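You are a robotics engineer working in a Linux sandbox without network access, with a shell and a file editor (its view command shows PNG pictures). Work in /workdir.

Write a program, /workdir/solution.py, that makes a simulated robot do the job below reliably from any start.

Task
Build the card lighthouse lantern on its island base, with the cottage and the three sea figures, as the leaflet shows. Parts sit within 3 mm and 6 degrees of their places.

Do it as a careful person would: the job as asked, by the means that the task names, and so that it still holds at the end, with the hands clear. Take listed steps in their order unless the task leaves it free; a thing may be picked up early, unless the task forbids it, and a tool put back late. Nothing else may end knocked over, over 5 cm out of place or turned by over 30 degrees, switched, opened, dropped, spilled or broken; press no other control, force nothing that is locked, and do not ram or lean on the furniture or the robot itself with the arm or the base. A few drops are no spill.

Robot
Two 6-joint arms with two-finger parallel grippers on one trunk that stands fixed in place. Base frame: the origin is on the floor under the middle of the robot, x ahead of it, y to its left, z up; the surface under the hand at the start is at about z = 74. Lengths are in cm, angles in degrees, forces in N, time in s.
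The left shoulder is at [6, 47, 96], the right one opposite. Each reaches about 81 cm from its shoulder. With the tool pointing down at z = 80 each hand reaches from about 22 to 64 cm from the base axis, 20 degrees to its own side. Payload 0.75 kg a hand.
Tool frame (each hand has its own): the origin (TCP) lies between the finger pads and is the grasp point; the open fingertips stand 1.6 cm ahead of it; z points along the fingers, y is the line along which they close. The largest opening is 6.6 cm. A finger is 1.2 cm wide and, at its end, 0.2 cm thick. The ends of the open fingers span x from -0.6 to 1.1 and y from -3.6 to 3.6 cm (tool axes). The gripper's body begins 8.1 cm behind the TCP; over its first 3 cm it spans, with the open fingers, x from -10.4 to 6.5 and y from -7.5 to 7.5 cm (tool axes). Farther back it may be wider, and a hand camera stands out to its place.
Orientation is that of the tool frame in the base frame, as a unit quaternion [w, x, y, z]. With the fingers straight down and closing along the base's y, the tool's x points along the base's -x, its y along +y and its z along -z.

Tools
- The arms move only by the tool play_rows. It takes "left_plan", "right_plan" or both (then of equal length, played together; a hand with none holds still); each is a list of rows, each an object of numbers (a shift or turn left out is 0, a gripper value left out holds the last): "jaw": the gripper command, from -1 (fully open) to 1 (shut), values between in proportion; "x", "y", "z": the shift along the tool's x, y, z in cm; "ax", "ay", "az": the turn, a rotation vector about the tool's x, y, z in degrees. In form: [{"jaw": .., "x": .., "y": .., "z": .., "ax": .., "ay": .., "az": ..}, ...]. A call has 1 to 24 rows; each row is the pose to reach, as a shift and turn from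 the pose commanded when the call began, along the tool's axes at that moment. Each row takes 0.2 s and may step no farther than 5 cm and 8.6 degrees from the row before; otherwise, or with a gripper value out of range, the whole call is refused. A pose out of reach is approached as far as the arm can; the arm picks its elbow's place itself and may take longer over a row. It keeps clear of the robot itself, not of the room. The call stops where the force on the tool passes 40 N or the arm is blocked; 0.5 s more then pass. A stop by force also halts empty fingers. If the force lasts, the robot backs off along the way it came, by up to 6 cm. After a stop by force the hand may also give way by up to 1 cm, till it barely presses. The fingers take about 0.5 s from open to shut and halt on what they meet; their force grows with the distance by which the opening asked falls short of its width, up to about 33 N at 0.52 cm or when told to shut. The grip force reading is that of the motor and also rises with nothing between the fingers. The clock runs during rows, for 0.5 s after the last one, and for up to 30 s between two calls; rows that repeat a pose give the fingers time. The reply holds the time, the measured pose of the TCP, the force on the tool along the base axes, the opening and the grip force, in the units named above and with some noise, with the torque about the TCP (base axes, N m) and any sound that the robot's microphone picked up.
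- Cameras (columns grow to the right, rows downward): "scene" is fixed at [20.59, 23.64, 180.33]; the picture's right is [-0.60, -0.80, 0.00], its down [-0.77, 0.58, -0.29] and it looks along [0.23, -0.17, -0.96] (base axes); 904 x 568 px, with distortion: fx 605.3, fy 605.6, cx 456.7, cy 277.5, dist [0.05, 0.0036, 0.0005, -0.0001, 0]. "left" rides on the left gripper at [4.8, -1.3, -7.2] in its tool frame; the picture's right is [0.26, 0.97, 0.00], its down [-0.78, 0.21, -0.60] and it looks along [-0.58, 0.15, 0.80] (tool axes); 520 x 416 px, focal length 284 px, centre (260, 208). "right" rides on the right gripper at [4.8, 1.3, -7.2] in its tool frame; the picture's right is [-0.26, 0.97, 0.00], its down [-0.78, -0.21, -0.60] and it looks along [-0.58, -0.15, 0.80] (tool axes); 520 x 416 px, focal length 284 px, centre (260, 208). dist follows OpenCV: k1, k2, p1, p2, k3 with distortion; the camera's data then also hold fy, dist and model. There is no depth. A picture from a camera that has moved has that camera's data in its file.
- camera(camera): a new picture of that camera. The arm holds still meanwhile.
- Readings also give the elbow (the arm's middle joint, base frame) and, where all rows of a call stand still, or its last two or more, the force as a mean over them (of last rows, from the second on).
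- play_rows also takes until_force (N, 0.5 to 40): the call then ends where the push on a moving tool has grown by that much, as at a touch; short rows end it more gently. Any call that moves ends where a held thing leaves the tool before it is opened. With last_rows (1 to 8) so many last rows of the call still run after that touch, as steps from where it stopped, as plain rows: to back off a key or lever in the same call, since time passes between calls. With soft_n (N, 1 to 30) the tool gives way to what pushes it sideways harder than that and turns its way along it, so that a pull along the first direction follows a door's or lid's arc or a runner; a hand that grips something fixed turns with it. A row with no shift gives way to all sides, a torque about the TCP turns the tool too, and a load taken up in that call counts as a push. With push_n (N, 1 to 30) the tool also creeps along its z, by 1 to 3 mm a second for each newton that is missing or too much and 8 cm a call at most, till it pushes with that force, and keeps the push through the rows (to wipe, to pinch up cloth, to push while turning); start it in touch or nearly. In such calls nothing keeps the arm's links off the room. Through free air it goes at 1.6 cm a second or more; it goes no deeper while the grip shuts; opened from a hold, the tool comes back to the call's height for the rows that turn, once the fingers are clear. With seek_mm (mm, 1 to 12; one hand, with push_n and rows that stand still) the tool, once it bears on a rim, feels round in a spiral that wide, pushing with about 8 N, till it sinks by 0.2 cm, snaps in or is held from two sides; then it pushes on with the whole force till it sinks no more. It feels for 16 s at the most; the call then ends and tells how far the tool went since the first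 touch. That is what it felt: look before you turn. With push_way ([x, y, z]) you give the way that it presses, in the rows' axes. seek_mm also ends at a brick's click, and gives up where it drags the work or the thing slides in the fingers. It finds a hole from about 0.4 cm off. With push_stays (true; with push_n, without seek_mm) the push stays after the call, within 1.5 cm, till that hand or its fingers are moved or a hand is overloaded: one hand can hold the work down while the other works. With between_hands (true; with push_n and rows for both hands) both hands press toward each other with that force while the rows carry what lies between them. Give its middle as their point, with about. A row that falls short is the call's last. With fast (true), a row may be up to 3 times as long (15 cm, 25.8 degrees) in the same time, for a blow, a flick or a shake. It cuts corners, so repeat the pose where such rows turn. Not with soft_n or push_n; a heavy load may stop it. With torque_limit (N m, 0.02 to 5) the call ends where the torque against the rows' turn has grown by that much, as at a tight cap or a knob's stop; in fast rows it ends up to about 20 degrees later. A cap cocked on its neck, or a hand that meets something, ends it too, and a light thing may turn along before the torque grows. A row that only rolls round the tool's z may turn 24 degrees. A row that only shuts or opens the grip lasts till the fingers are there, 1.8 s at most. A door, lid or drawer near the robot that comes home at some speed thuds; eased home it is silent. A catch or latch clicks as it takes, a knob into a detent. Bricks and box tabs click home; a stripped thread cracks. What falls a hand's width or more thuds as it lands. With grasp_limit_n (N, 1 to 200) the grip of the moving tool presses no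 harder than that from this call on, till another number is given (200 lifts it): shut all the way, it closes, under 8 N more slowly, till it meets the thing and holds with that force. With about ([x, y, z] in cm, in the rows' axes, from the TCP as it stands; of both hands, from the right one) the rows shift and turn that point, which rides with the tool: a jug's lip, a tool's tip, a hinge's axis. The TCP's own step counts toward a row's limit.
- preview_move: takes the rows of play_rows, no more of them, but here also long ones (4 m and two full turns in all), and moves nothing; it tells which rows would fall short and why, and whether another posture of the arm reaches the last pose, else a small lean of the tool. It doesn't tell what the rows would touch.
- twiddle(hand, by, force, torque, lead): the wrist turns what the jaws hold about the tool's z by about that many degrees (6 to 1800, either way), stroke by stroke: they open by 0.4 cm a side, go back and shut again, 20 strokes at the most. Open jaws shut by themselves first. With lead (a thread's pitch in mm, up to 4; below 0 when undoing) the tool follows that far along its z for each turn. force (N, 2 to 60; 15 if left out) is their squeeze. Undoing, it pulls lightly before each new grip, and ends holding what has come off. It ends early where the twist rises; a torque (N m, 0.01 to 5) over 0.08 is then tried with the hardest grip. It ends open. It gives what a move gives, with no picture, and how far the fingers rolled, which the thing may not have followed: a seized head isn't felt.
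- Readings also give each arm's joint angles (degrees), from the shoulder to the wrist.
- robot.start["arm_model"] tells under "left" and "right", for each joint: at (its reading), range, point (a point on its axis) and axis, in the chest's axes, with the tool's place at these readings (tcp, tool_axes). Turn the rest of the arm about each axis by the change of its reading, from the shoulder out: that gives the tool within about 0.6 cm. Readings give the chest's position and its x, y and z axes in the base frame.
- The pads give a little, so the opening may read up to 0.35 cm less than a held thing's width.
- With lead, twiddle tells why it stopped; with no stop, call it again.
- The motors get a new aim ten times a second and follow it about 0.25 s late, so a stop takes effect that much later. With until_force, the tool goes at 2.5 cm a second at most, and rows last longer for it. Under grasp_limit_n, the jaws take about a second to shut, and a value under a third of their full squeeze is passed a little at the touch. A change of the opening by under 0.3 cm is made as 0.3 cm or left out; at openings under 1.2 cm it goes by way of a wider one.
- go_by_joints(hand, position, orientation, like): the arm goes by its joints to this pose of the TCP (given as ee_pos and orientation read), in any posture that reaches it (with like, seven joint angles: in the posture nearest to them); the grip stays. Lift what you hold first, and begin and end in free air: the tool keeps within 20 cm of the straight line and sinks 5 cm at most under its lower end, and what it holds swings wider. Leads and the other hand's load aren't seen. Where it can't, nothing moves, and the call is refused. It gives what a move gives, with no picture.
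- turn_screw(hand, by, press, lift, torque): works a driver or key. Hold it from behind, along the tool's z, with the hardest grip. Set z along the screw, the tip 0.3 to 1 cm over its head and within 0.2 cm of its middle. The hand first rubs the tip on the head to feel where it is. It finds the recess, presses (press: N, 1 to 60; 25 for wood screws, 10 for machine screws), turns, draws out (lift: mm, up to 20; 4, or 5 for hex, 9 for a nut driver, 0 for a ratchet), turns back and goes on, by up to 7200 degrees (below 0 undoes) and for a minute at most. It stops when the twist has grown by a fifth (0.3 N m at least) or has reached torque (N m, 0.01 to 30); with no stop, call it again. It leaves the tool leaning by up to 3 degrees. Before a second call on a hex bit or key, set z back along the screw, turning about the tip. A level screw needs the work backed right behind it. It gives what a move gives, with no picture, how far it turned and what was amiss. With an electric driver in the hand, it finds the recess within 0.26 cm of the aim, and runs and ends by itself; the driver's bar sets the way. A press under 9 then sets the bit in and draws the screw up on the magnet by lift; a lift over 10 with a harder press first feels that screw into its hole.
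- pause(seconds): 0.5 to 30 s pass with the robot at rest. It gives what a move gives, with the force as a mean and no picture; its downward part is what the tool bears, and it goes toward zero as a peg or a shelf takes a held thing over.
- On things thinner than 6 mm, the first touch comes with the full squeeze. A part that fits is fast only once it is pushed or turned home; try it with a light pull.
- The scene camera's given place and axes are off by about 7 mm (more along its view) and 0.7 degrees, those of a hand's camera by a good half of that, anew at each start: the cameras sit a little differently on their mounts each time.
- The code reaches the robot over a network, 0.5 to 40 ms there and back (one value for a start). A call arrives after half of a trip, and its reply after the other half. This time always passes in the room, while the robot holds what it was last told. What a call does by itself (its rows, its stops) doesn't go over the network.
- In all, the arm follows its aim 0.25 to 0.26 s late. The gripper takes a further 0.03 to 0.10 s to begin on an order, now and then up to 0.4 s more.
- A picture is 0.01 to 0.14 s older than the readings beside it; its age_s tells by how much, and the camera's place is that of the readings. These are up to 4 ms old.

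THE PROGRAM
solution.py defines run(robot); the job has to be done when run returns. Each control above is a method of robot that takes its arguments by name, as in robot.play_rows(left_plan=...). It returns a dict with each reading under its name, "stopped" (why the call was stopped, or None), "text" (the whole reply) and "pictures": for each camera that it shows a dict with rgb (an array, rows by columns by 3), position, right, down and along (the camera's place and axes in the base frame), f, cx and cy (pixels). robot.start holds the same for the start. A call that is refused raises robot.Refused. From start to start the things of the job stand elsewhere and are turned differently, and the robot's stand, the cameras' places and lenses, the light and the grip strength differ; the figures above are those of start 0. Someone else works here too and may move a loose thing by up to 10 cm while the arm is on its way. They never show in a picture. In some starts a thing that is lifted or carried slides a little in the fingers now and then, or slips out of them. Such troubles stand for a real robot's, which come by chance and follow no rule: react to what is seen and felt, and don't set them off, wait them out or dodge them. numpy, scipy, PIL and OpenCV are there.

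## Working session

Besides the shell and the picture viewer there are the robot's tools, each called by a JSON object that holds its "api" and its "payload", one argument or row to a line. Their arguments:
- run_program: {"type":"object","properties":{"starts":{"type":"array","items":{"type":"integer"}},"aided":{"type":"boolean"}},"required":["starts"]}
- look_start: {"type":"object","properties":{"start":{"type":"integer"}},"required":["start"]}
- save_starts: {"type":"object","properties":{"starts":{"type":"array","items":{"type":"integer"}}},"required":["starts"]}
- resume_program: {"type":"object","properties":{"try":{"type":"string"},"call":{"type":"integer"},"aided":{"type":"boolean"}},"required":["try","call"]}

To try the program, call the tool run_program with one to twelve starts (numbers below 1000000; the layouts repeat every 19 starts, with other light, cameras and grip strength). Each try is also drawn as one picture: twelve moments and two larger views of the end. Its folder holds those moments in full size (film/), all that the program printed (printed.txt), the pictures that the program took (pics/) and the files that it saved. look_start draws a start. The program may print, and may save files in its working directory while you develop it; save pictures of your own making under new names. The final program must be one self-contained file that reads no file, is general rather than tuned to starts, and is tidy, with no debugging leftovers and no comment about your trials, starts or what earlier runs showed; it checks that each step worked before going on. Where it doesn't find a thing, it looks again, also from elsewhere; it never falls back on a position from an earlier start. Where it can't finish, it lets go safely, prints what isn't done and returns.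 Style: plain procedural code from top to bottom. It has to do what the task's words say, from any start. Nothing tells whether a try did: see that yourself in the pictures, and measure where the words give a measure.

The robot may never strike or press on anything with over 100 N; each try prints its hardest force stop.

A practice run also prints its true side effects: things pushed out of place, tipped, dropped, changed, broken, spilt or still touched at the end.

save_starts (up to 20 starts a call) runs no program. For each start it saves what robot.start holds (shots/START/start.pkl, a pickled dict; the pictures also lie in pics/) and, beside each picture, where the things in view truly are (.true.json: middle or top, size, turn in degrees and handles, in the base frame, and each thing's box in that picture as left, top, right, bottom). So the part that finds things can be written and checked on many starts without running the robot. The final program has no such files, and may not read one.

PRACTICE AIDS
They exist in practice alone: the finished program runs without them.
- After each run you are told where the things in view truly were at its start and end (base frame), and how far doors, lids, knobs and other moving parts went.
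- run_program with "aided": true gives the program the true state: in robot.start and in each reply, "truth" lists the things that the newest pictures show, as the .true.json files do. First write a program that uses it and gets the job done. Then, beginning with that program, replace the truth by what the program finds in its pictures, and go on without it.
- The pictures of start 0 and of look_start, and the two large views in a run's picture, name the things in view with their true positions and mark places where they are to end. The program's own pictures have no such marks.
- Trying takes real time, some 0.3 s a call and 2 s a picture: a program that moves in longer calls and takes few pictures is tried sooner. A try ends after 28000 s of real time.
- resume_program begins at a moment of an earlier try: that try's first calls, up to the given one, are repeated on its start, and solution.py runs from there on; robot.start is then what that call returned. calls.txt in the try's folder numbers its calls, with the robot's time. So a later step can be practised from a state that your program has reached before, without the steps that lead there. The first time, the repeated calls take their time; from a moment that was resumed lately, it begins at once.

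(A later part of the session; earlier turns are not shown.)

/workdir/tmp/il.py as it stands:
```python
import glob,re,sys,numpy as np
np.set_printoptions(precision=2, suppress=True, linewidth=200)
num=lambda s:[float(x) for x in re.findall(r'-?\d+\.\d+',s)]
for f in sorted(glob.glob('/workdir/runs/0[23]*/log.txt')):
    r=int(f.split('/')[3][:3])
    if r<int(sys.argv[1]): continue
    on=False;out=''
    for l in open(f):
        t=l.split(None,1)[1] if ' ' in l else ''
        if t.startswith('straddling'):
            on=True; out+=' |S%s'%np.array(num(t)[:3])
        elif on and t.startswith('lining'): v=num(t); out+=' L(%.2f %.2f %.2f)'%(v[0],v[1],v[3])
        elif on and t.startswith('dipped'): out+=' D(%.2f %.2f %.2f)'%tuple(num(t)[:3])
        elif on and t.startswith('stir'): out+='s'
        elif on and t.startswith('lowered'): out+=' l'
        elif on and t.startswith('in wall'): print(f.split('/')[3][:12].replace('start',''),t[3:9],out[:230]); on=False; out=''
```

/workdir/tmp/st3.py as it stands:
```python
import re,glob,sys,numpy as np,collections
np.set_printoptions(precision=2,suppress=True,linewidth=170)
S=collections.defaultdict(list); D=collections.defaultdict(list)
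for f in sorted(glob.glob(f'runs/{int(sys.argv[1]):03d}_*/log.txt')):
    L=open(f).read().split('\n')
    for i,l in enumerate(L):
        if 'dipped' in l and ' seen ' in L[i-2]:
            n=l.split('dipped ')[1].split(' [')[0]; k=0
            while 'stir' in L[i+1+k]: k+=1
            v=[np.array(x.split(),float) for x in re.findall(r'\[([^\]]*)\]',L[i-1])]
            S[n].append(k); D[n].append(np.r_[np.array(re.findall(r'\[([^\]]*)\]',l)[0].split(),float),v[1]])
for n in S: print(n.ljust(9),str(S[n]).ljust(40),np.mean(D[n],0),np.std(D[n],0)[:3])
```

{"api": "run_program", "payload": {
  "starts": [57,65,114,122,133,141],
  "aided": true
}}

```text
start 57: the program ran to its end; ended at 493 s after 348 calls; force stops 0; side effects: none; picture: runs/031_start57/film.png
truly, at the start (base frame, cm): widest tower drum middle [59.7, 20.5, 76.5], turned 91.0 degrees; wide tower drum middle [41.6, 32.8, 76.5], turned -122.0 degrees; medium tower drum middle [66.2, 30.6, 76.1], turned 91.0 degrees; narrow tower drum middle [33.2, 15.8, 76.5], turned 128.0 degrees; narrowest tower drum middle [63.6, 42.6, 75.6], turned 69.0 degrees; tower gallery middle [30.5, 30.7, 75.5], turned 175.0 degrees; battery tea light middle [59.0, 35.7, 76.4], turned -156.0 degrees; lantern glazing middle [35.8, 42.7, 76.0], turned -170.0 degrees; lantern dome middle [46.8, 21.0, 76.8], turned -16.0 degrees; cottage gable middle [60.5, -16.0, 78.5], turned -90.0 degrees; cottage gable middle [60.5, -25.5, 78.5], turned -90.0 degrees; cottage wall middle [53.0, -15.4, 76.9], turned -90.0 degrees; cottage wall middle [53.0, -25.4, 76.9], turned -90.0 degrees; cottage roof middle [39.2, -4.4, 77.4], turned 32.0 degrees; whale figure middle [45.0, -16.2, 77.2], turned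 -90.0 degrees; seahorse figure middle [45.0, -25.5, 78.1], turned -90.0 degrees
truly, at the end (base frame, cm): widest tower drum middle [59.7, 20.5, 76.5], turned 91.0 degrees; wide tower drum middle [41.6, 32.8, 76.5], turned -122.0 degrees; medium tower drum middle [66.3, 30.6, 76.1], turned 91.0 degrees; narrow tower drum middle [33.2, 15.8, 76.5], turned 128.0 degrees; narrowest tower drum middle [63.6, 42.6, 75.6], turned 69.0 degrees; tower gallery middle [30.5, 30.7, 75.5], turned 175.0 degrees; battery tea light middle [59.0, 35.7, 76.4], turned -156.0 degrees; lantern glazing middle [35.8, 42.7, 76.0], turned -170.0 degrees; lantern dome middle [46.8, 21.0, 76.8], turned -16.0 degrees; cottage gable middle [54.8, -4.9, 79.1], turned 180.0 degrees; cottage gable middle [54.9, 0.6, 79.1], turned 180.0 degrees; cottage wall middle [52.8, -2.1, 78.5], turned -90.0 degrees; cottage wall middle [56.8, -2.1, 78.5], turned -90.0 degrees; cottage roof middle [54.8, -2.1, 82.6], turned -90.0 degrees; whale figure middle [45.0, -16.2, 77.2], turned -90.0 degrees; seahorse figure middle [45.0, -25.5, 78.1], turned -90.0 degrees
Lighthouse, cottage and figures are in place.

start 65: the program ran to its end; ended at 495 s after 350 calls; force stops 0; side effects: none; picture: runs/031_start65/film.png
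truly, at the start (base frame, cm): widest tower drum middle [59.8, 23.0, 76.5], turned -90.0 degrees; wide tower drum middle [51.5, 25.3, 76.5], turned -92.0 degrees; medium tower drum middle [48.0, 44.0, 75.6], turned 141.0 degrees; narrow tower drum middle [41.1, 0.7, 76.5], turned 159.0 degrees; narrowest tower drum middle [43.8, 21.8, 76.5], turned -62.0 degrees; tower gallery middle [33.9, 42.7, 75.0], turned -162.0 degrees; battery tea light middle [29.1, -10.0, 75.5], turned 75.0 degrees; lantern glazing middle [51.9, 35.5, 76.9], turned 12.0 degrees; lantern dome middle [56.6, 42.8, 75.9], turned -146.0 degrees; cottage gable middle [60.5, -16.0, 78.5], turned -90.0 degrees; cottage gable middle [60.5, -25.5, 78.5], turned -90.0 degrees; cottage wall middle [53.0, -15.4, 76.9], turned -90.0 degrees; cottage wall middle [53.0, -25.4, 76.9], turned -90.0 degrees; cottage roof middle [31.2, 13.3, 76.9], turned 98.0 degrees; whale figure middle [45.0, -16.1, 77.2], turned -90.0 degrees; seahorse figure middle [45.0, -25.5, 78.1], turned -90.0 degrees
truly, at the end (base frame, cm): widest tower drum middle [59.8, 23.0, 76.5], turned -90.0 degrees; wide tower drum middle [51.5, 25.3, 76.5], turned -92.0 degrees; medium tower drum middle [48.0, 44.0, 75.6], turned 141.0 degrees; narrow tower drum middle [41.1, 0.7, 76.5], turned 159.0 degrees; narrowest tower drum middle [43.8, 21.8, 76.5], turned -62.0 degrees; tower gallery middle [33.9, 42.7, 75.0], turned -162.0 degrees; battery tea light middle [29.1, -10.0, 75.5], turned 75.0 degrees; lantern glazing middle [51.9, 35.5, 76.9], turned 12.0 degrees; lantern dome middle [56.6, 42.8, 75.9], turned -146.0 degrees; cottage gable middle [55.0, -4.9, 79.1], turned 180.0 degrees; cottage gable middle [55.0, 0.6, 79.1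], turned 179.0 degrees; cottage wall middle [53.0, -2.1, 78.5], turned -91.0 degrees; cottage wall middle [57.0, -2.1, 78.5], turned -91.0 degrees; cottage roof middle [55.0, -2.1, 82.6], turned 90.0 degrees; whale figure middle [45.1, -16.1, 77.2], turned -90.0 degrees; seahorse figure middle [45.1, -25.5, 78.1], turned -90.0 degrees
Lighthouse, cottage and figures are in place.

start 114: the program ran to its end; ended at 524 s after 390 calls; force stops 0; side effects: none; picture: runs/031_start114/film.png
truly, at the start (base frame, cm): widest tower drum middle [59.7, 20.5, 76.5], turned 91.0 degrees; wide tower drum middle [41.6, 32.8, 76.5], turned -122.0 degrees; medium tower drum middle [66.2, 30.6, 76.1], turned 91.0 degrees; narrow tower drum middle [33.2, 15.8, 76.5], turned 128.0 degrees; narrowest tower drum middle [63.6, 42.7, 75.6], turned 69.0 degrees; tower gallery middle [30.5, 30.7, 75.5], turned 175.0 degrees; battery tea light middle [59.0, 35.7, 76.4], turned -156.0 degrees; lantern glazing middle [35.8, 42.7, 76.0], turned -170.0 degrees; lantern dome middle [46.8, 21.0, 76.8], turned -16.0 degrees; cottage gable middle [60.5, -16.0, 78.5], turned -90.0 degrees; cottage gable middle [60.5, -25.5, 78.5], turned -90.0 degrees; cottage wall middle [53.0, -15.4, 76.9], turned -90.0 degrees; cottage wall middle [53.0, -25.4, 76.9], turned -90.0 degrees; cottage roof middle [39.2, -4.4, 77.4], turned 32.0 degrees; whale figure middle [45.0, -16.1, 77.2], turned -90.0 degrees; seahorse figure middle [45.0, -25.5, 78.1], turned -90.0 degrees
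truly, at the end (base frame, cm): widest tower drum middle [59.7, 20.5, 76.5], turned 91.0 degrees; wide tower drum middle [41.6, 32.8, 76.5], turned -122.0 degrees; medium tower drum middle [66.2, 30.6, 76.1], turned 91.0 degrees; narrow tower drum middle [33.2, 15.8, 76.5], turned 128.0 degrees; narrowest tower drum middle [63.6, 42.7, 75.6], turned 69.0 degrees; tower gallery middle [30.5, 30.7, 75.5], turned 175.0 degrees; battery tea light middle [59.0, 35.7, 76.4], turned -156.0 degrees; lantern glazing middle [35.8, 42.7, 76.0], turned -170.0 degrees; lantern dome middle [46.8, 21.0, 76.8], turned -16.0 degrees; cottage gable middle [54.9, -4.9, 79.1], turned 180.0 degrees; cottage gable middle [54.9, 0.7, 79.1], turned 180.0 degrees; cottage wall middle [52.9, -2.1, 78.5], turned -90.0 degrees; cottage wall middle [56.9, -2.1, 78.5], turned -90.0 degrees; cottage roof middle [54.9, -2.2, 82.6], turned -90.0 degrees; whale figure middle [45.0, -16.1, 77.2], turned -90.0 degrees; seahorse figure middle [45.0, -25.5, 78.1], turned -90.0 degrees
Lighthouse, cottage and figures are in place.

start 122: the program ran to its end; ended at 500 s after 351 calls; force stops 0; side effects: none; picture: runs/031_start122/film.png
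truly, at the start (base frame, cm): widest tower drum middle [59.8, 23.0, 76.5], turned -90.0 degrees; wide tower drum middle [51.5, 25.3, 76.5], turned -92.0 degrees; medium tower drum middle [48.1, 44.0, 75.6], turned 140.0 degrees; narrow tower drum middle [41.1, 0.7, 76.5], turned 159.0 degrees; narrowest tower drum middle [43.8, 21.8, 76.5], turned -62.0 degrees; tower gallery middle [33.9, 42.7, 75.0], turned -162.0 degrees; battery tea light middle [29.0, -10.0, 75.5], turned 75.0 degrees; lantern glazing middle [51.9, 35.5, 76.9], turned 11.0 degrees; lantern dome middle [56.6, 42.8, 75.9], turned -146.0 degrees; cottage gable middle [60.5, -16.0, 78.5], turned -90.0 degrees; cottage gable middle [60.5, -25.5, 78.5], turned -90.0 degrees; cottage wall middle [53.0, -15.4, 76.9], turned -90.0 degrees; cottage wall middle [53.0, -25.4, 76.9], turned -90.0 degrees; cottage roof middle [31.2, 13.3, 76.9], turned 98.0 degrees; whale figure middle [45.0, -16.2, 77.2], turned -90.0 degrees; seahorse figure middle [45.0, -25.5, 78.1], turned -90.0 degrees
truly, at the end (base frame, cm): widest tower drum middle [59.8, 23.0, 76.5], turned -90.0 degrees; wide tower drum middle [51.5, 25.3, 76.5], turned -92.0 degrees; medium tower drum middle [48.1, 44.0, 75.6], turned 140.0 degrees; narrow tower drum middle [41.1, 0.7, 76.5], turned 159.0 degrees; narrowest tower drum middle [43.8, 21.8, 76.5], turned -62.0 degrees; tower gallery middle [33.9, 42.7, 75.0], turned -162.0 degrees; battery tea light middle [29.0, -10.0, 75.5], turned 75.0 degrees; lantern glazing middle [51.9, 35.5, 76.9], turned 12.0 degrees; lantern dome middle [56.6, 42.8, 75.9], turned -146.0 degrees; cottage gable middle [55.0, -4.9, 79.1], turned 180.0 degrees; cottage gable middle [55.0, 0.6, 79.1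], turned 180.0 degrees; cottage wall middle [53.0, -2.2, 78.5], turned -90.0 degrees; cottage wall middle [56.9, -2.1, 78.5], turned -90.0 degrees; cottage roof middle [55.0, -2.1, 82.6], turned 90.0 degrees; whale figure middle [45.0, -16.1, 77.2], turned -90.0 degrees; seahorse figure middle [45.0, -25.5, 78.1], turned -90.0 degrees
Lighthouse, cottage and figures are in place.

start 133: the program ran to its end; ended at 484 s after 350 calls; force stops 0; side effects: none; picture: runs/031_start133/film.png
truly, at the start (base frame, cm): widest tower drum middle [59.7, 20.5, 76.5], turned 91.0 degrees; wide tower drum middle [41.6, 32.8, 76.5], turned -122.0 degrees; medium tower drum middle [66.2, 30.6, 76.1], turned 91.0 degrees; narrow tower drum middle [33.2, 15.8, 76.5], turned 128.0 degrees; narrowest tower drum middle [63.6, 42.7, 75.6], turned 69.0 degrees; tower gallery middle [30.5, 30.7, 75.5], turned 175.0 degrees; battery tea light middle [59.0, 35.7, 76.4], turned -156.0 degrees; lantern glazing middle [35.8, 42.7, 76.0], turned -170.0 degrees; lantern dome middle [46.8, 21.0, 76.8], turned -16.0 degrees; cottage gable middle [60.5, -16.0, 78.5], turned -90.0 degrees; cottage gable middle [60.5, -25.5, 78.5], turned -90.0 degrees; cottage wall middle [53.0, -15.4, 76.9], turned -90.0 degrees; cottage wall middle [53.0, -25.4, 76.9], turned -90.0 degrees; cottage roof middle [39.2, -4.4, 77.4], turned 32.0 degrees; whale figure middle [45.0, -16.1, 77.2], turned -90.0 degrees; seahorse figure middle [45.0, -25.5, 78.1], turned -90.0 degrees
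truly, at the end (base frame, cm): widest tower drum middle [59.7, 20.5, 76.5], turned 91.0 degrees; wide tower drum middle [41.6, 32.8, 76.5], turned -122.0 degrees; medium tower drum middle [66.2, 30.6, 76.1], turned 91.0 degrees; narrow tower drum middle [33.2, 15.8, 76.5], turned 128.0 degrees; narrowest tower drum middle [63.6, 42.7, 75.6], turned 69.0 degrees; tower gallery middle [30.5, 30.7, 75.5], turned 175.0 degrees; battery tea light middle [59.0, 35.7, 76.4], turned -156.0 degrees; lantern glazing middle [35.8, 42.7, 76.0], turned -170.0 degrees; lantern dome middle [46.8, 21.0, 76.8], turned -16.0 degrees; cottage gable middle [55.0, -4.8, 79.1], turned 180.0 degrees; cottage gable middle [55.0, 0.7, 79.1], turned 180.0 degrees; cottage wall middle [53.0, -2.0, 78.5], turned -90.0 degrees; cottage wall middle [57.0, -2.1, 78.5], turned -90.0 degrees; cottage roof middle [55.0, -2.1, 82.6], turned -90.0 degrees; whale figure middle [45.0, -16.1, 77.2], turned -90.0 degrees; seahorse figure middle [45.0, -25.5, 78.1], turned -90.0 degrees
Lighthouse, cottage and figures are in place.

start 141: the program ran to its end; ended at 470 s after 323 calls; force stops 0; side effects: none; picture: runs/031_start141/film.png
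truly, at the start (base frame, cm): widest tower drum middle [59.8, 23.0, 76.5], turned -90.0 degrees; wide tower drum middle [51.5, 25.3, 76.5], turned -92.0 degrees; medium tower drum middle [48.1, 44.0, 75.6], turned 140.0 degrees; narrow tower drum middle [41.1, 0.7, 76.5], turned 159.0 degrees; narrowest tower drum middle [43.8, 21.8, 76.5], turned -62.0 degrees; tower gallery middle [33.9, 42.7, 75.0], turned -162.0 degrees; battery tea light middle [29.0, -10.0, 75.5], turned 75.0 degrees; lantern glazing middle [51.9, 35.5, 76.9], turned 11.0 degrees; lantern dome middle [56.6, 42.8, 75.9], turned -146.0 degrees; cottage gable middle [60.5, -16.0, 78.5], turned -90.0 degrees; cottage gable middle [60.5, -25.5, 78.5], turned -90.0 degrees; cottage wall middle [53.0, -15.4, 76.9], turned -90.0 degrees; cottage wall middle [53.0, -25.4, 76.9], turned -90.0 degrees; cottage roof middle [31.2, 13.3, 76.9], turned 98.0 degrees; whale figure middle [45.0, -16.2, 77.2], turned -90.0 degrees; seahorse figure middle [45.0, -25.5, 78.1], turned -90.0 degrees
truly, at the end (base frame, cm): widest tower drum middle [59.8, 23.0, 76.5], turned -90.0 degrees; wide tower drum middle [51.5, 25.3, 76.5], turned -92.0 degrees; medium tower drum middle [48.1, 44.0, 75.6], turned 140.0 degrees; narrow tower drum middle [41.1, 0.7, 76.5], turned 159.0 degrees; narrowest tower drum middle [43.8, 21.8, 76.5], turned -62.0 degrees; tower gallery middle [33.9, 42.7, 75.0], turned -162.0 degrees; battery tea light middle [29.0, -10.0, 75.5], turned 75.0 degrees; lantern glazing middle [51.9, 35.5, 76.9], turned 12.0 degrees; lantern dome middle [56.6, 42.8, 75.9], turned -146.0 degrees; cottage gable middle [55.0, -4.9, 79.1], turned 179.0 degrees; cottage gable middle [55.0, 0.7, 79.1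], turned 179.0 degrees; cottage wall middle [53.0, -2.1, 78.5], turned -90.0 degrees; cottage wall middle [57.0, -2.1, 78.5], turned -90.0 degrees; cottage roof middle [55.0, -2.1, 82.6], turned 90.0 degrees; whale figure middle [45.0, -16.2, 77.2], turned -90.0 degrees; seahorse figure middle [45.0, -25.5, 78.1], turned -90.0 degrees
Lighthouse, cottage and figures are in place.
```

```bash
cd /workdir; python tmp/il.py 31; grep -H -E "PLAN wall a|in wall a|FORCED|TROUBLE|left (gable|wall) b" runs/031*/log.txt | sed 's/runs.031_start//; s/.log.txt:[0-9|]*//' | cut -c1-140; python tmp/st3.py 031
```

```text
031_114 wall a  |S[ 0.    0.05 -0.58] L(0.12 0.13 0.00) L(-0.18 0.02 0.26) L(-0.01 0.10 0.37) L(-0.07 0.09 0.21) D(-0.06 0.08 -0.54) D(-0.01 0.21 0.04) l
031_114 wall b  |S[-0.03 -0.02 -0.7 ] L(0.11 0.09 -0.10) L(0.12 0.08 0.25) L(-0.07 0.04 0.23) L(-0.05 0.04 0.18) D(-0.13 -0.04 -0.79)s D(-0.14 0.15 0.18) l
031_122 wall a  |S[-0.14 -0.02 -0.71] L(0.02 0.08 -0.11) L(-0.08 0.02 0.22) L(0.06 0.01 0.05) D(0.01 0.05 -0.63) D(0.08 0.20 0.01) l
031_122 wall b  |S[ 0.06  0.06 -0.55] L(0.18 0.15 0.00) L(0.02 0.06 0.11) L(-0.11 0.00 0.11) L(0.11 0.01 -0.01) D(-0.26 -0.04 -1.23)sss D(0.45 0.04 0.11)
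031_133 wall a  |S[-0.18  0.04 -0.52] L(-0.07 0.11 0.00) L(0.00 -0.00 0.02) D(0.02 0.08 -0.52) D(0.07 0.21 -0.06) l
031_133 wall b  |S[-0.1  -0.03 -0.9 ] L(0.07 0.11 -0.30) L(0.04 0.06 0.16) L(-0.08 0.05 0.05) L(-0.08 -0.08 -0.03) D(-0.04 -0.01 -0.65) D(0.03 0.16 0.06) l
031_141 wall a  |S[-0.29 -0.08 -0.72] L(-0.14 0.01 -0.12) L(-0.00 0.00 0.04) D(-0.05 0.11 -0.53) D(-0.02 0.21 -0.03) l
031_141 wall b  |S[ 0.05  0.09 -0.55] L(0.17 0.17 0.00) L(0.09 0.08 0.14) L(-0.07 -0.02 0.12) L(-0.06 0.02 -0.04) D(-0.05 -0.04 -0.72) D(0.03 0.07 -0.22)s l
031_57 wall a  |S[ 0.03  0.07 -0.58] L(0.15 0.15 0.00) L(-0.17 0.05 0.20) L(-0.02 0.04 0.19) D(-0.02 0.15 -0.38) D(-0.02 0.25 -0.06) l
031_57 wall b  |S[-0.06 -0.01 -0.77] L(0.09 0.11 -0.17) L(0.01 -0.05 0.01) D(-0.03 0.05 -0.44) D(-0.00 0.09 -0.05) l lsss
031_65 wall a  |S[-0.01  0.   -0.69] L(0.14 0.10 -0.09) L(-0.06 -0.05 0.04) L(-0.07 0.08 0.14) L(-0.02 0.04 0.05) D(0.01 0.04 -0.55) D(0.04 0.17 -0.07) l
031_65 wall b  |S[-0.   -0.04 -0.79] L(0.17 0.09 -0.19) L(0.06 -0.01 0.02) L(-0.09 -0.03 0.04) L(-0.03 0.03 0.05) D(-0.05 0.07 -0.66) D(0.08 0.23 0.04) l
114 FORCED 2
114   sight left gable b 0.92 156 [0.07 -0.03 0.02 -0.38 -0.42 0.58] sd [0.06 0.07 0.13 1.07 0.44 0.49]
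114   sight left gable b 0.84 152 [0.00 -0.04 -0.03 -0.04 -0.26 0.18] sd [0.04 0.03 0.04 0.47 0.31 0.31]
114   sight left gable b 0.86 124 [0.02 0.02 -0.02 0.03 -0.05 0.08] sd [0.04 0.03 0.03 0.36 0.26 0.25]
114   sight left gable b 0.89 159 [-0.00 -0.01 -0.08 -0.53 -0.19 0.06] sd [0.04 0.04 0.11 1.16 0.43 0.43]
114   left gable b True [-11.11 -5.57 -0.58] 0.30 ([60.5, -16.1, 78.5], -90.0, 90)
114   sight left gable b 0.92 128 [0.01 0.02 -0.16 -0.10 0.09 0.03] sd [0.06 0.05 0.13 0.39 0.96 0.49]
114   sight left gable b 0.91 120 [-0.00 0.01 -0.01 -0.01 0.06 0.04] sd [0.02 0.03 0.03 0.30 0.47 0.37]
114   sight left gable b 0.83 54 [-0.00 -0.00 0.00 -0.01 0.06 0.02] sd [0.02 0.03 0.03 0.26 0.38 0.32]
114   sight left gable b 0.89 79 [-0.01 0.00 0.01 -0.01 -0.07 0.01] sd [0.04 0.03 0.11 0.43 0.97 0.42]
114   left gable b True [0.02 0.00 0.00] 0.98 ([54.9, -4.9, 79.1], 180.0, 90)
114 PLAN wall a 3.20 right 50.00 True [56.23 -2.34 76.47]
114   sight left gable b 0.77 132 [-0.00 -0.01 -0.03 0.08 -0.21 -0.03] sd [0.03 0.03 0.04 0.42 0.64 0.42]
114   sight left gable b 0.78 131 [-0.00 -0.01 -0.02 0.01 -0.10 0.04] sd [0.03 0.02 0.03 0.33 0.52 0.31]
114   sight left gable b 0.87 128 [-0.00 0.00 -0.00 -0.06 -0.04 0.12] sd [0.02 0.02 0.02 0.27 0.31 0.24]
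114   sight left gable b 0.89 129 [-0.04 -0.07 -0.01 0.43 -0.12 -0.12] sd [0.02 0.03 0.02 0.42 0.23 0.20]
114   in wall a [-0.12 0.04 0.01] [32.07 64.00 41.12 47.94 53.50 -78.17] ([56.8, -2.1, 79.8], -91.0, 90)
114   sight left gable b 0.82 117 [-0.01 -0.00 -0.02 -0.14 -0.02 0.00] sd [0.02 0.06 0.02 1.00 0.22 0.19]
114 FORCED 2
114   sight left wall b 0.83 163 [0.01 0.03 -0.06 -0.11 0.15 0.21] sd [0.05 0.07 0.07 0.51 0.35 0.35]
114   sight left wall b 0.79 153 [0.01 0.01 -0.01 0.06 0.02 0.01] sd [0.04 0.04 0.03 0.30 0.26 0.24]
114   sight left wall b 0.73 93 [-0.02 -0.03 -0.03 -0.06 -0.02 0.03] sd [0.04 0.03 0.03 0.26 0.23 0.21]
114   sight left wall b 0.71 103 [-0.01 0.04 -0.11 -0.92 0.34 -0.14] sd [0.05 0.11 0.12 1.76 0.66 0.45]
114   left wall b True [0.03 -13.18 -1.54] 0.65 ([53.0, -15.3, 76.9], -90.0, 90)
114   sight left gable b 0.76 72 [-0.00 0.03 -0.01 -0.41 -0.00 -0.05] sd [0.04 0.13 0.03 2.12 0.23 0.20]
114   sight left wall b 0.73 149 [0.02 0.05 -0.08 0.34 0.05 0.07] sd [0.04 0.07 0.07 0.50 0.37 0.35]
114   sight left gable b 0.87 66 [-0.00 -0.01 -0.00 0.09 -0.01 -0.03] sd [0.03 0.02 0.02 0.27 0.22 0.19]
114   sight left wall b 0.78 151 [-0.01 0.00 -0.02 0.04 0.01 -0.02] sd [0.03 0.03 0.03 0.29 0.27 0.26]
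114   sight left gable b 0.85 48 [0.01 0.04 -0.00 -0.02 -0.00 -0.07] sd [0.03 0.02 0.02 0.22 0.20 0.17]
114   sight left wall b 0.74 114 [-0.01 -0.02 -0.02 -0.04 0.00 -0.00] sd [0.03 0.02 0.03 0.24 0.23 0.22]
114   sight left gable b 0.45 25 [0.01 0.07 -0.01 -0.31 0.01 -0.06] sd [0.03 0.03 0.02 0.31 0.18 0.16]
114   sight left wall b 0.79 129 [0.02 0.01 0.02 0.04 -0.01 0.01] sd [0.03 0.03 0.03 0.22 0.22 0.20]
114   sight left gable b 0.58 53 [0.01 0.04 -0.00 -0.14 0.00 -0.07] sd [0.03 0.02 0.02 0.32 0.17 0.15]
114   sight left wall b 0.80 137 [0.03 0.06 -0.01 -0.04 -0.00 0.11] sd [0.03 0.12 0.12 2.28 0.53 0.60]
114   left wall b True [-0.01 0.06 0.03] 0.11 ([53.0, -2.1, 78.5], -90.0, 90)
114   sight left gable b 0.84 87 [0.02 -0.01 -0.00 0.05 0.04 0.03] sd [0.02 0.04 0.03 0.30 0.18 0.16]
114   sight left gable b 0.68 16 [0.00 -0.13 0.01 1.95 -0.03 -0.01] sd [0.02 0.13 0.02 2.02 0.17 0.15]
122 FORCED 2
122   sight left gable b 0.89 161 [0.04 -0.01 -0.06 -0.30 -0.55 0.41] sd [0.06 0.08 0.14 1.39 0.47 0.51]
122   sight left gable b 0.90 159 [0.01 -0.01 -0.03 -0.11 -0.17 0.16] sd [0.04 0.03 0.04 0.49 0.32 0.32]
122   sight left gable b 0.87 126 [-0.02 -0.02 -0.01 -0.31 0.06 0.03] sd [0.03 0.03 0.03 0.39 0.28 0.26]
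122   sight left gable b 0.89 157 [0.03 0.01 -0.02 0.26 -0.21 0.10] sd [0.04 0.04 0.11 1.07 0.45 0.44]
122   left gable b True [-10.95 -5.62 -0.60] 0.07 ([60.5, -15.9, 78.5], -90.0, 90)
122   sight left gable b 0.91 130 [-0.04 0.00 -0.09 -0.05 0.30 -0.03] sd [0.07 0.05 0.14 0.43 1.36 0.48]
122   sight left gable b 0.89 103 [-0.00 0.00 -0.01 -0.01 -0.17 0.02] sd [0.03 0.03 0.04 0.33 0.54 0.36]
122   sight left gable b 0.94 55 [-0.02 0.00 -0.01 -0.02 0.08 -0.01] sd [0.03 0.03 0.03 0.28 0.42 0.31]
122   sight left gable b 0.95 74 [-0.01 0.00 0.01 -0.01 -0.00 -0.00] sd [0.04 0.04 0.12 0.41 1.18 0.43]
122   left gable b True [-0.03 0.02 0.01] 0.40 ([54.9, -5.0, 79.1], -180.0, 90)
122 PLAN wall a 5.77 right 50.00 True [56.69 -3.33 76.46]
122   sight left gable b 0.83 160 [-0.02 -0.01 -0.03 0.02 -0.22 0.11] sd [0.03 0.03 0.04 0.41 0.70 0.43]
122   sight left gable b 0.79 157 [-0.01 -0.01 -0.01 -0.07 -0.28 0.09] sd [0.02 0.02 0.03 0.35 0.48 0.34]
122   sight left gable b 0.85 151 [-0.01 0.02 -0.02 0.05 -0.07 0.25] sd [0.02 0.02 0.02 0.29 0.29 0.27]
122   sight left gable b 0.88 146 [-0.01 -0.01 0.00 0.11 -0.08 0.07] sd [0.02 0.03 0.02 0.43 0.22 0.22]
122   in wall a [-0.13 -0.05 -0.11] [32.48 68.32 32.52 43.71 59.10 -75.68] ([56.9, -2.0, 80.0], -91.0, 90)
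122   sight left gable b 0.77 132 [-0.00 0.01 -0.01 -0.12 -0.04 0.02] sd [0.02 0.10 0.02 1.51 0.21 0.21]
122 FORCED 2
122   sight left wall b 0.77 140 [-0.00 0.02 -0.08 -0.18 0.10 0.08] sd [0.04 0.08 0.07 0.56 0.36 0.35]
122   sight left wall b 0.85 147 [-0.00 -0.02 0.01 -0.09 -0.09 -0.08] sd [0.03 0.04 0.03 0.32 0.26 0.23]
122   sight left wall b 0.78 96 [0.00 0.02 -0.03 -0.04 0.01 -0.02] sd [0.03 0.03 0.03 0.26 0.22 0.20]
122   sight left wall b 0.75 115 [0.00 0.07 -0.09 -0.36 0.11 -0.12] sd [0.04 0.11 0.12 1.66 0.64 0.43]
122   left wall b True [0.00 -13.16 -1.57] 0.33 ([53.0, -15.3, 76.9], -90.0, 90)
122   sight left gable b 0.75 104 [-0.01 -0.08 -0.03 1.38 -0.09 -0.00] sd [0.02 0.13 0.03 2.12 0.22 0.22]
122   sight left wall b 0.74 149 [-0.00 0.01 -0.05 -0.16 -0.12 0.07] sd [0.03 0.08 0.07 0.54 0.36 0.35]
122   sight left gable b 0.74 84 [-0.02 -0.00 -0.01 0.03 -0.05 0.03] sd [0.02 0.02 0.02 0.30 0.19 0.19]
122   sight left wall b 0.75 126 [0.00 0.02 -0.02 0.12 -0.07 0.07] sd [0.02 0.04 0.03 0.30 0.25 0.23]
122   sight left gable b 0.80 37 [-0.00 -0.00 -0.00 -0.02 0.01 0.00] sd [0.02 0.02 0.02 0.24 0.17 0.17]
122   sight left wall b 0.75 112 [0.00 0.03 -0.02 0.10 -0.04 -0.13] sd [0.02 0.03 0.02 0.23 0.22 0.19]
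122   sight left gable b 0.33 10 [-0.02 -0.02 0.01 0.05 0.03 0.02] sd [0.02 0.03 0.02 0.38 0.16 0.16]
122   sight left wall b 0.82 109 [-0.03 0.03 -0.03 0.13 0.02 -0.18] sd [0.02 0.03 0.02 0.22 0.20 0.18]
122   sight left gable b 0.85 104 [0.03 -0.21 0.04 3.59 -0.13 -0.09] sd [0.02 0.07 0.02 1.03 0.16 0.16]
122   sight left wall b 0.86 121 [0.00 0.03 0.02 -0.48 -0.13 -0.25] sd [0.03 0.15 0.11 2.67 0.58 0.72]
122   left wall b True [0.08 -0.02 0.01] 1.50 ([53.0, -2.2, 78.5], -90.0, 92)
122   sight left gable b 0.71 83 [0.02 -0.01 0.02 0.71 -0.04 -0.17] sd [0.03 0.03 0.03 0.41 0.18 0.18]
122   sight left gable b 0.77 44 [0.02 0.02 0.00 0.12 -0.03 -0.03] sd [0.02 0.02 0.02 0.29 0.17 0.16]
122   sight left gable b 0.80 25 [0.01 0.06 0.00 -0.67 -0.02 -0.02] sd [0.02 0.09 0.02 1.50 0.16 0.16]
122   sight left gable b 0.78 24 [0.01 0.03 -0.00 -0.12 -0.02 -0.03] sd [0.02 0.10 0.02 1.62 0.16 0.16]
133 FORCED 2
133   sight left gable b 0.90 159 [0.03 -0.02 0.03 0.08 -0.29 0.18] sd [0.05 0.05 0.09 1.47 0.39 0.37]
133   sight left gable b 0.89 161 [0.02 -0.02 0.01 -0.03 -0.23 0.02] sd [0.04 0.03 0.04 0.50 0.28 0.25]
133   sight left gable b 0.89 135 [0.03 0.02 0.04 -0.06 -0.01 0.01] sd [0.03 0.03 0.03 0.38 0.24 0.21]
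133   sight left gable b 0.89 156 [-0.01 -0.02 -0.00 -0.24 -0.06 -0.05] sd [0.04 0.04 0.11 1.26 0.44 0.41]
133   left gable b True [-11.12 -5.58 -0.61] 0.21 ([60.5, -16.0, 78.5], -90.0, 90)
133   sight left gable b 0.89 124 [-0.04 0.01 -0.05 -0.05 -0.21 -0.02] sd [0.04 0.04 0.09 0.38 1.14 0.37]
133   sight left gable b 0.92 129 [0.00 0.01 -0.01 -0.00 -0.13 0.01] sd [0.02 0.03 0.03 0.28 0.50 0.27]
133   sight left gable b 0.86 61 [-0.02 0.01 -0.03 -0.00 0.10 -0.00] sd [0.03 0.04 0.03 0.25 0.40 0.25]
133   sight left gable b 0.91 81 [-0.01 0.00 0.01 -0.02 -0.05 0.02] sd [0.05 0.03 0.12 0.43 1.27 0.44]
133   left gable b True [-0.01 0.02 0.01] 0.49 ([54.9, -4.9, 79.1], -180.0, 90)
133 PLAN wall a 3.21 right 50.00 True [56.23 -2.46 76.47]
133   sight left gable b 0.79 156 [-0.03 -0.02 -0.01 0.04 -0.45 0.18] sd [0.03 0.03 0.04 0.43 0.66 0.44]
133   sight left gable b 0.80 152 [-0.01 -0.00 0.01 0.01 -0.25 0.13] sd [0.02 0.02 0.03 0.35 0.45 0.34]
133   sight left gable b 0.90 152 [-0.02 -0.01 0.00 0.14 -0.14 0.05] sd [0.02 0.02 0.02 0.29 0.28 0.27]
133   sight left gable b 0.88 154 [-0.02 0.01 -0.02 -0.04 -0.06 0.07] sd [0.02 0.03 0.02 0.42 0.22 0.21]
133   in wall a [-0.13 -0.04 -0.03] [31.97 64.12 40.71 48.41 53.60 -78.00] ([57.0, -2.0, 79.9], -92.0, 90)
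133   sight left gable b 0.79 133 [-0.01 -0.06 -0.02 1.10 -0.09 -0.01] sd [0.02 0.10 0.02 1.51 0.21 0.20]
133 FORCED 2
133   sight left wall b 0.76 144 [0.01 0.02 -0.06 0.21 -0.01 0.11] sd [0.05 0.09 0.07 0.64 0.36 0.35]
133   sight left wall b 0.79 153 [0.02 0.02 -0.01 -0.00 -0.07 0.02] sd [0.04 0.04 0.03 0.33 0.27 0.24]
133   sight left wall b 0.67 95 [-0.05 -0.03 -0.07 -0.10 0.00 0.01] sd [0.04 0.03 0.03 0.27 0.23 0.21]
133   sight left wall b 0.73 109 [0.03 0.09 -0.01 -0.57 -0.15 0.05] sd [0.04 0.16 0.10 2.73 0.62 0.50]
133   left wall b True [0.03 -13.16 -1.58] 0.23 ([53.0, -15.3, 76.9], -90.0, 90)
133   sight left gable b 0.80 76 [0.00 0.02 -0.01 -0.20 -0.00 -0.05] sd [0.04 0.13 0.03 2.12 0.22 0.22]
133   sight left wall b 0.69 135 [0.02 0.06 -0.09 0.41 0.01 0.05] sd [0.04 0.10 0.09 0.90 0.37 0.36]
133   sight left gable b 0.83 70 [-0.00 -0.01 -0.00 0.07 -0.01 -0.02] sd [0.03 0.02 0.02 0.29 0.21 0.20]
133   sight left wall b 0.73 130 [0.00 -0.00 0.00 -0.12 -0.00 0.01] sd [0.03 0.03 0.03 0.34 0.27 0.26]
133   sight left gable b 0.83 48 [0.01 0.03 0.00 -0.10 0.00 -0.05] sd [0.03 0.02 0.02 0.24 0.19 0.18]
133   sight left wall b 0.70 114 [0.02 0.06 0.03 0.11 0.01 0.04] sd [0.03 0.03 0.03 0.27 0.23 0.22]
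133   sight left gable b 0.30 18 [0.01 0.07 -0.01 -0.09 0.01 -0.07] sd [0.03 0.03 0.02 0.31 0.17 0.16]
133   sight left wall b 0.73 112 [0.01 0.04 -0.03 0.09 0.02 0.01] sd [0.03 0.03 0.03 0.24 0.22 0.20]
133   sight left gable b 0.59 46 [0.01 0.04 -0.01 -0.12 -0.00 -0.08] sd [0.02 0.03 0.02 0.33 0.16 0.16]
133   sight left wall b 0.80 138 [0.02 0.07 0.00 -0.16 -0.02 0.05] sd [0.03 0.15 0.14 2.80 0.61 0.61]
133   left wall b True [-0.07 0.08 0.04] 0.58 ([53.0, -2.0, 78.5], -89.0, 90)
133   sight left gable b 0.87 81 [0.05 0.01 -0.01 -0.00 0.03 0.06] sd [0.02 0.04 0.03 0.31 0.18 0.17]
141 FORCED 2
141   sight left gable b 0.88 157 [0.05 -0.03 -0.01 -0.39 -0.47 0.46] sd [0.06 0.07 0.13 1.07 0.46 0.54]
141   sight left gable b 0.84 145 [0.03 -0.01 -0.00 -0.25 -0.25 0.24] sd [0.04 0.03 0.04 0.46 0.32 0.33]
141   sight left gable b 0.87 136 [-0.02 -0.01 -0.04 -0.13 -0.01 0.08] sd [0.03 0.03 0.03 0.36 0.27 0.27]
141   sight left gable b 0.89 151 [0.02 -0.00 -0.01 -0.01 -0.19 0.16] sd [0.04 0.04 0.11 1.04 0.44 0.45]
141   left gable b True [-10.96 -5.65 -0.58] 0.06 ([60.5, -15.9, 78.5], -90.0, 90)
141   sight left gable b 0.92 139 [-0.00 0.01 -0.15 -0.11 -0.02 0.00] sd [0.06 0.05 0.13 0.42 0.93 0.48]
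141   sight left gable b 0.85 103 [-0.00 -0.01 0.01 -0.00 -0.02 0.04] sd [0.02 0.03 0.03 0.32 0.45 0.37]
141   sight left gable b 0.90 54 [-0.00 -0.00 0.02 -0.01 0.16 0.01] sd [0.02 0.03 0.03 0.28 0.37 0.32]
141   sight left gable b 0.94 64 [-0.02 0.01 -0.03 -0.04 -0.02 -0.00] sd [0.04 0.04 0.11 0.41 0.96 0.43]
141   left gable b True [0.04 -0.06 0.01] 0.41 ([55.0, -4.9, 79.1], -180.0, 90)
141 PLAN wall a 5.85 right 50.00 True [56.71 -3.31 76.47]
141   sight left gable b 0.77 135 [-0.01 -0.01 -0.01 -0.12 -0.25 0.02] sd [0.03 0.03 0.04 0.41 0.67 0.43]
141   sight left gable b 0.79 138 [-0.00 -0.00 -0.00 -0.10 -0.18 -0.03] sd [0.03 0.02 0.03 0.32 0.51 0.32]
141   sight left gable b 0.88 144 [-0.02 -0.04 0.00 -0.13 -0.08 -0.03] sd [0.02 0.02 0.02 0.26 0.30 0.24]
141   sight left gable b 0.89 122 [-0.04 0.04 -0.06 -0.82 0.08 0.26] sd [0.02 0.03 0.02 0.40 0.22 0.20]
141   in wall a [-0.10 0.04 0.03] [32.32 70.08 28.81 42.13 61.74 -73.19] ([56.9, -2.1, 79.9], -91.0, 90)
141   sight left gable b 0.85 122 [-0.04 0.01 -0.04 -0.55 0.04 0.16] sd [0.02 0.06 0.02 0.99 0.22 0.19]
141 FORCED 2
141   sight left wall b 0.84 145 [-0.01 0.00 -0.05 -0.06 -0.01 0.11] sd [0.04 0.06 0.06 0.44 0.36 0.35]
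141   sight left wall b 0.80 134 [0.01 -0.00 -0.01 -0.14 -0.10 -0.07] sd [0.03 0.04 0.03 0.28 0.26 0.23]
141   sight left wall b 0.78 110 [-0.02 0.00 -0.01 0.01 0.03 -0.06] sd [0.03 0.03 0.03 0.24 0.22 0.20]
141   sight left wall b 0.77 122 [0.01 0.04 -0.05 0.35 0.26 0.00] sd [0.04 0.11 0.11 1.32 0.68 0.47]
141   left wall b True [0.04 -13.21 -1.56] 0.15 ([53.0, -15.4, 76.9], -90.0, 90)
141   sight left gable b 0.84 126 [-0.06 -0.03 -0.03 0.41 -0.03 -0.03] sd [0.02 0.09 0.02 1.38 0.23 0.20]
141   sight left wall b 0.90 137 [0.01 0.06 -0.05 -0.07 0.01 0.30] sd [0.03 0.07 0.06 0.42 0.36 0.35]
141   sight left gable b 0.84 91 [-0.03 0.00 -0.02 -0.03 -0.03 0.00] sd [0.02 0.04 0.02 0.57 0.21 0.18]
141   sight left wall b 0.82 123 [0.01 0.02 -0.02 0.03 -0.05 0.16] sd [0.02 0.04 0.03 0.27 0.25 0.23]
141   sight left gable b 0.89 44 [-0.02 -0.01 -0.01 0.01 -0.00 -0.00] sd [0.02 0.03 0.02 0.29 0.18 0.17]
141   sight left wall b 0.83 113 [-0.02 0.02 -0.03 0.03 0.02 -0.18] sd [0.02 0.03 0.02 0.22 0.21 0.18]
141   sight left gable b 0.94 43 [0.02 0.00 -0.01 0.01 -0.07 -0.03] sd [0.02 0.03 0.02 0.31 0.17 0.16]
141   sight left wall b 0.85 96 [0.02 0.02 -0.01 0.08 -0.00 -0.08] sd [0.02 0.03 0.02 0.21 0.20 0.17]
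141   sight left gable b 0.84 105 [0.03 -0.00 0.00 0.11 -0.11 -0.00] sd [0.02 0.03 0.02 0.33 0.16 0.15]
141   sight left wall b 0.89 95 [0.00 0.05 -0.01 -1.28 0.05 -0.27] sd [0.03 0.12 0.10 1.92 0.56 0.59]
141   left wall b True [-0.11 0.01 0.02] 1.32 ([53.0, -2.2, 78.5], -90.0, 89)
141   sight left gable b 0.73 90 [0.03 0.03 -0.00 0.00 -0.04 -0.16] sd [0.03 0.02 0.03 0.27 0.18 0.17]
141   sight left gable b 0.80 38 [0.02 0.02 0.01 -0.05 0.00 -0.02] sd [0.02 0.02 0.02 0.23 0.16 0.15]
141   sight left gable b 0.71 20 [0.01 0.05 0.00 -0.55 -0.02 -0.01] sd [0.02 0.09 0.02 1.49 0.16 0.15]
141   sight left gable b 0.65 17 [0.01 -0.01 0.00 0.34 -0.01 -0.01] sd [0.02 0.10 0.02 1.62 0.16 0.15]
57 FORCED 2
57   sight left gable b 0.88 162 [0.04 -0.01 -0.04 -0.05 -0.47 0.48] sd [0.06 0.06 0.12 0.80 0.40 0.47]
57   sight left gable b 0.87 156 [0.01 0.00 -0.07 -0.08 -0.22 0.15] sd [0.04 0.03 0.04 0.42 0.29 0.30]
57   sight left gable b 0.89 144 [0.01 -0.01 0.01 -0.12 0.00 0.12] sd [0.03 0.03 0.03 0.33 0.25 0.25]
57   sight left gable b 0.90 155 [0.01 0.02 -0.06 0.54 -0.20 0.08] sd [0.04 0.04 0.11 1.11 0.42 0.42]
57   left gable b True [-10.98 -5.63 -0.59] 0.22 ([60.5, -15.9, 78.5], -90.0, 90)
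57   sight left gable b 0.91 136 [0.00 0.03 -0.16 -0.08 0.12 -0.02] sd [0.05 0.05 0.12 0.39 0.86 0.48]
57   sight left gable b 0.90 116 [-0.03 -0.00 0.00 -0.01 -0.03 0.02] sd [0.02 0.03 0.03 0.30 0.43 0.36]
57   sight left gable b 0.91 61 [0.01 0.01 -0.04 -0.00 0.02 0.01] sd [0.03 0.03 0.03 0.26 0.35 0.31]
57   sight left gable b 0.92 81 [-0.00 0.00 0.00 -0.01 0.13 0.04] sd [0.04 0.03 0.11 0.39 1.05 0.41]
57   left gable b True [-0.00 -0.00 0.00] 0.79 ([54.9, -5.0, 79.1], -180.0, 90)
57 PLAN wall a 3.15 right 50.00 True [56.34 -2.38 76.47]
57   sight left gable b 0.77 145 [0.00 0.00 -0.03 0.05 -0.09 0.13] sd [0.03 0.03 0.04 0.39 0.66 0.41]
57   sight left gable b 0.77 130 [0.00 0.00 -0.01 0.00 -0.05 -0.01] sd [0.03 0.02 0.03 0.31 0.52 0.31]
57   sight left gable b 0.88 132 [-0.02 -0.01 0.00 0.16 -0.13 0.09] sd [0.02 0.02 0.02 0.26 0.30 0.24]
57   sight left gable b 0.91 131 [-0.02 -0.03 -0.01 0.16 -0.07 -0.13] sd [0.02 0.03 0.02 0.40 0.23 0.20]
57   in wall a [-0.16 0.00 0.04] [32.19 62.78 43.75 49.14 51.37 -79.98] ([56.9, -2.1, 79.8], -91.0, 91)
57   sight left gable b 0.83 117 [-0.01 -0.00 -0.02 0.10 -0.05 -0.05] sd [0.02 0.06 0.02 1.00 0.22 0.19]
57 FORCED 2
57   sight left wall b 0.83 167 [0.02 0.04 -0.08 0.05 0.17 0.27] sd [0.05 0.06 0.06 0.47 0.36 0.34]
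57   sight left wall b 0.80 161 [0.02 0.01 0.01 -0.02 -0.09 -0.03] sd [0.04 0.04 0.03 0.28 0.26 0.24]
57   sight left wall b 0.72 106 [-0.03 0.01 -0.05 0.02 -0.01 -0.10] sd [0.04 0.03 0.03 0.23 0.23 0.21]
57   sight left wall b 0.77 119 [-0.02 0.02 -0.02 1.20 0.01 -0.47] sd [0.04 0.12 0.11 1.99 0.58 0.52]
57   left wall b True [-0.01 -13.21 -1.58] 1.52 ([53.0, -15.4, 76.9], -90.0, 90)
57   sight left gable b 0.72 73 [-0.00 0.02 -0.00 -0.27 -0.01 -0.09] sd [0.04 0.13 0.03 2.12 0.23 0.20]
57   sight left wall b 0.78 163 [-0.00 0.03 -0.07 0.23 0.02 0.01] sd [0.04 0.06 0.06 0.46 0.37 0.35]
57   sight left gable b 0.79 62 [-0.01 -0.02 -0.00 0.05 -0.01 -0.06] sd [0.03 0.02 0.02 0.37 0.22 0.19]
57   sight left wall b 0.80 175 [-0.01 -0.00 -0.00 -0.04 0.03 -0.01] sd [0.03 0.03 0.03 0.28 0.28 0.26]
57   sight left gable b 0.87 50 [0.00 0.01 -0.00 -0.02 0.00 -0.01] sd [0.03 0.02 0.02 0.25 0.20 0.17]
57   sight left wall b 0.73 118 [0.00 0.01 -0.01 0.04 0.01 0.02] sd [0.03 0.02 0.03 0.23 0.23 0.22]
57   sight left gable b 0.54 25 [-0.01 -0.05 0.01 0.18 -0.01 0.04] sd [0.03 0.03 0.02 0.33 0.19 0.16]
57   sight left wall b 0.80 130 [-0.00 -0.01 -0.01 0.04 0.01 -0.02] sd [0.03 0.03 0.03 0.21 0.22 0.20]
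57   sight left gable b 0.64 55 [0.00 0.01 -0.00 -0.02 -0.00 -0.03] sd [0.03 0.03 0.02 0.33 0.18 0.16]
57   sight left wall b 0.77 111 [0.01 0.03 -0.06 -0.07 0.13 0.03] sd [0.04 0.12 0.13 2.38 0.57 0.65]
57   left wall b True [-0.06 0.06 -0.01] 0.43 ([52.8, -2.1, 78.5], -90.0, 90)
57   sight left gable b 0.87 87 [0.02 -0.00 0.00 0.03 0.03 0.04] sd [0.02 0.04 0.03 0.26 0.19 0.17]
65 FORCED 2
65   sight left gable b 0.85 145 [-0.01 -0.00 -0.10 -0.18 -0.14 0.19] sd [0.05 0.08 0.14 1.50 0.44 0.44]
65   sight left gable b 0.83 141 [0.01 -0.00 -0.03 -0.06 -0.06 0.13] sd [0.04 0.04 0.04 0.56 0.29 0.27]
65   sight left gable b 0.83 126 [-0.03 -0.00 -0.05 -0.06 0.05 0.04] sd [0.03 0.03 0.04 0.44 0.24 0.22]
65   sight left gable b 0.84 145 [-0.00 -0.00 -0.02 -0.01 -0.12 0.03] sd [0.04 0.04 0.10 1.19 0.43 0.42]
65   left gable b True [-11.00 -5.60 -0.58] 0.27 ([60.5, -15.9, 78.5], -90.0, 90)
65   sight left gable b 0.89 149 [-0.00 0.02 -0.15 -0.03 1.24 -0.04] sd [0.08 0.04 0.14 0.40 1.48 0.43]
65   sight left gable b 0.91 100 [0.01 0.01 0.01 -0.01 0.27 0.01] sd [0.03 0.03 0.04 0.31 0.51 0.31]
65   sight left gable b 0.91 57 [-0.02 0.00 0.01 -0.02 0.21 0.01] sd [0.03 0.03 0.03 0.27 0.42 0.26]
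65   sight left gable b 0.94 76 [-0.03 0.00 0.00 -0.01 -0.05 -0.02] sd [0.04 0.03 0.10 0.40 1.15 0.41]
65   left gable b True [-0.01 0.02 0.03] 0.34 ([54.9, -4.9, 79.1], -179.0, 90)
65 PLAN wall a 6.02 right 50.00 True [56.76 -3.25 76.46]
65   sight left gable b 0.85 160 [-0.01 -0.01 -0.02 -0.06 -0.25 0.03] sd [0.03 0.03 0.04 0.40 0.70 0.41]
65   sight left gable b 0.77 155 [-0.01 -0.01 -0.01 -0.05 -0.16 -0.01] sd [0.02 0.02 0.03 0.33 0.46 0.33]
65   sight left gable b 0.81 149 [-0.01 -0.00 -0.00 -0.05 -0.13 0.04] sd [0.02 0.02 0.02 0.28 0.29 0.26]
65   sight left gable b 0.83 137 [-0.01 -0.00 -0.02 -0.14 -0.09 -0.02] sd [0.02 0.03 0.02 0.41 0.22 0.22]
65   in wall a [-0.13 0.02 0.04] [32.60 67.81 33.59 43.59 58.18 -75.90] ([56.9, -2.1, 79.8], -92.0, 91)
65   sight left gable b 0.81 142 [-0.02 -0.01 -0.02 0.16 -0.07 -0.04] sd [0.02 0.06 0.02 1.01 0.21 0.21]
65 FORCED 2
65   sight left wall b 0.85 152 [0.00 0.05 -0.10 -0.01 0.07 0.04] sd [0.04 0.08 0.07 0.63 0.38 0.34]
65   sight left wall b 0.84 153 [0.01 -0.00 -0.00 -0.05 -0.13 -0.01] sd [0.03 0.04 0.03 0.33 0.27 0.23]
65   sight left wall b 0.71 97 [-0.01 0.01 -0.02 0.02 -0.02 0.01] sd [0.03 0.03 0.03 0.27 0.23 0.20]
65   sight left wall b 0.79 128 [-0.00 0.02 -0.10 -0.37 0.18 0.11] sd [0.04 0.16 0.13 2.53 0.67 0.49]
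65   left wall b True [0.03 -13.24 -1.57] 0.02 ([53.0, -15.4, 76.9], -90.0, 90)
65   sight left gable b 0.82 118 [-0.01 0.00 -0.02 -0.08 -0.02 -0.02] sd [0.03 0.13 0.03 2.12 0.22 0.22]
65   sight left wall b 0.70 131 [0.00 0.02 -0.02 0.12 -0.06 0.04] sd [0.03 0.07 0.06 0.53 0.35 0.34]
65   sight left gable b 0.87 107 [-0.02 -0.02 -0.01 0.09 -0.03 -0.03] sd [0.02 0.02 0.02 0.29 0.20 0.20]
65   sight left wall b 0.74 130 [-0.00 0.01 -0.01 0.02 -0.03 0.02] sd [0.02 0.03 0.03 0.29 0.26 0.24]
65   sight left gable b 0.92 59 [0.01 0.02 -0.02 -0.05 -0.03 -0.03] sd [0.02 0.02 0.02 0.24 0.18 0.18]
65   sight left wall b 0.80 123 [0.01 0.02 0.00 0.07 0.01 -0.02] sd [0.02 0.03 0.02 0.24 0.22 0.20]
65   sight left gable b 0.78 44 [0.02 0.03 -0.01 -0.08 -0.01 -0.02] sd [0.02 0.03 0.02 0.31 0.16 0.16]
65   sight left wall b 0.84 130 [-0.00 0.02 -0.01 0.12 0.00 -0.01] sd [0.02 0.02 0.02 0.21 0.20 0.18]
65   sight left gable b 0.83 96 [0.01 0.04 -0.00 -0.54 -0.01 -0.02] sd [0.02 0.06 0.02 0.99 0.16 0.16]
65   sight left wall b 0.84 134 [-0.05 -0.14 -0.12 0.04 -0.33 -0.82] sd [0.04 0.17 0.10 2.95 0.93 0.80]
65   left wall b True [-0.15 0.03 0.09] 1.77 ([53.0, -2.2, 78.5], -90.0, 90)
65   sight left gable b 0.78 89 [0.01 0.01 0.01 -0.06 0.00 -0.03] sd [0.03 0.03 0.03 0.36 0.18 0.17]
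65   sight left gable b 0.74 42 [0.00 -0.00 0.01 -0.06 0.01 0.01] sd [0.02 0.02 0.02 0.27 0.16 0.16]
65   sight left gable b 0.72 23 [0.00 -0.02 0.00 0.39 -0.00 0.01] sd [0.02 0.07 0.02 1.08 0.16 0.15]
65   sight left gable b 0.93 28 [0.01 -0.03 -0.00 0.64 -0.01 -0.01] sd [0.02 0.10 0.02 1.61 0.16 0.15]
gable a   [0, 0, 12, 0, 0, 1]                      [ 0.02  0.01 -0.15  0.01 -0.09 -0.08  0.   -0.03  0.01] [0.03 0.04 0.14]
gable b   [0, 1, 1, 1, 0, 1, 2, 0, 1, 11, 0, 1]    [-0.03  0.   -0.27 -0.01 -0.16  0.02 -0.12 -0.1   0.14] [0.05 0.05 0.18]
wall a    [0, 1, 0, 0, 0, 0]                       [ 0.04  0.12  0.09 -0.01  0.01  0.07 -0.21 -0.08 -0.11] [0.04 0.05 0.12]
wall b    [8, 0, 7, 1, 8, 0, 0, 1, 7, 1, 0, 0]     [-0.03  0.04 -0.17 -0.02 -0.16 -0.05 -0.07 -0.05 -0.07] [0.09 0.06 0.2 ]
roof      [6, 6, 6, 0, 0, 1, 0, 0, 0]              [-0.03  0.04 -0.18 -0.01 -0.18  0.04 -0.11 -0.09  0.19] [0.03 0.07 0.15]
```

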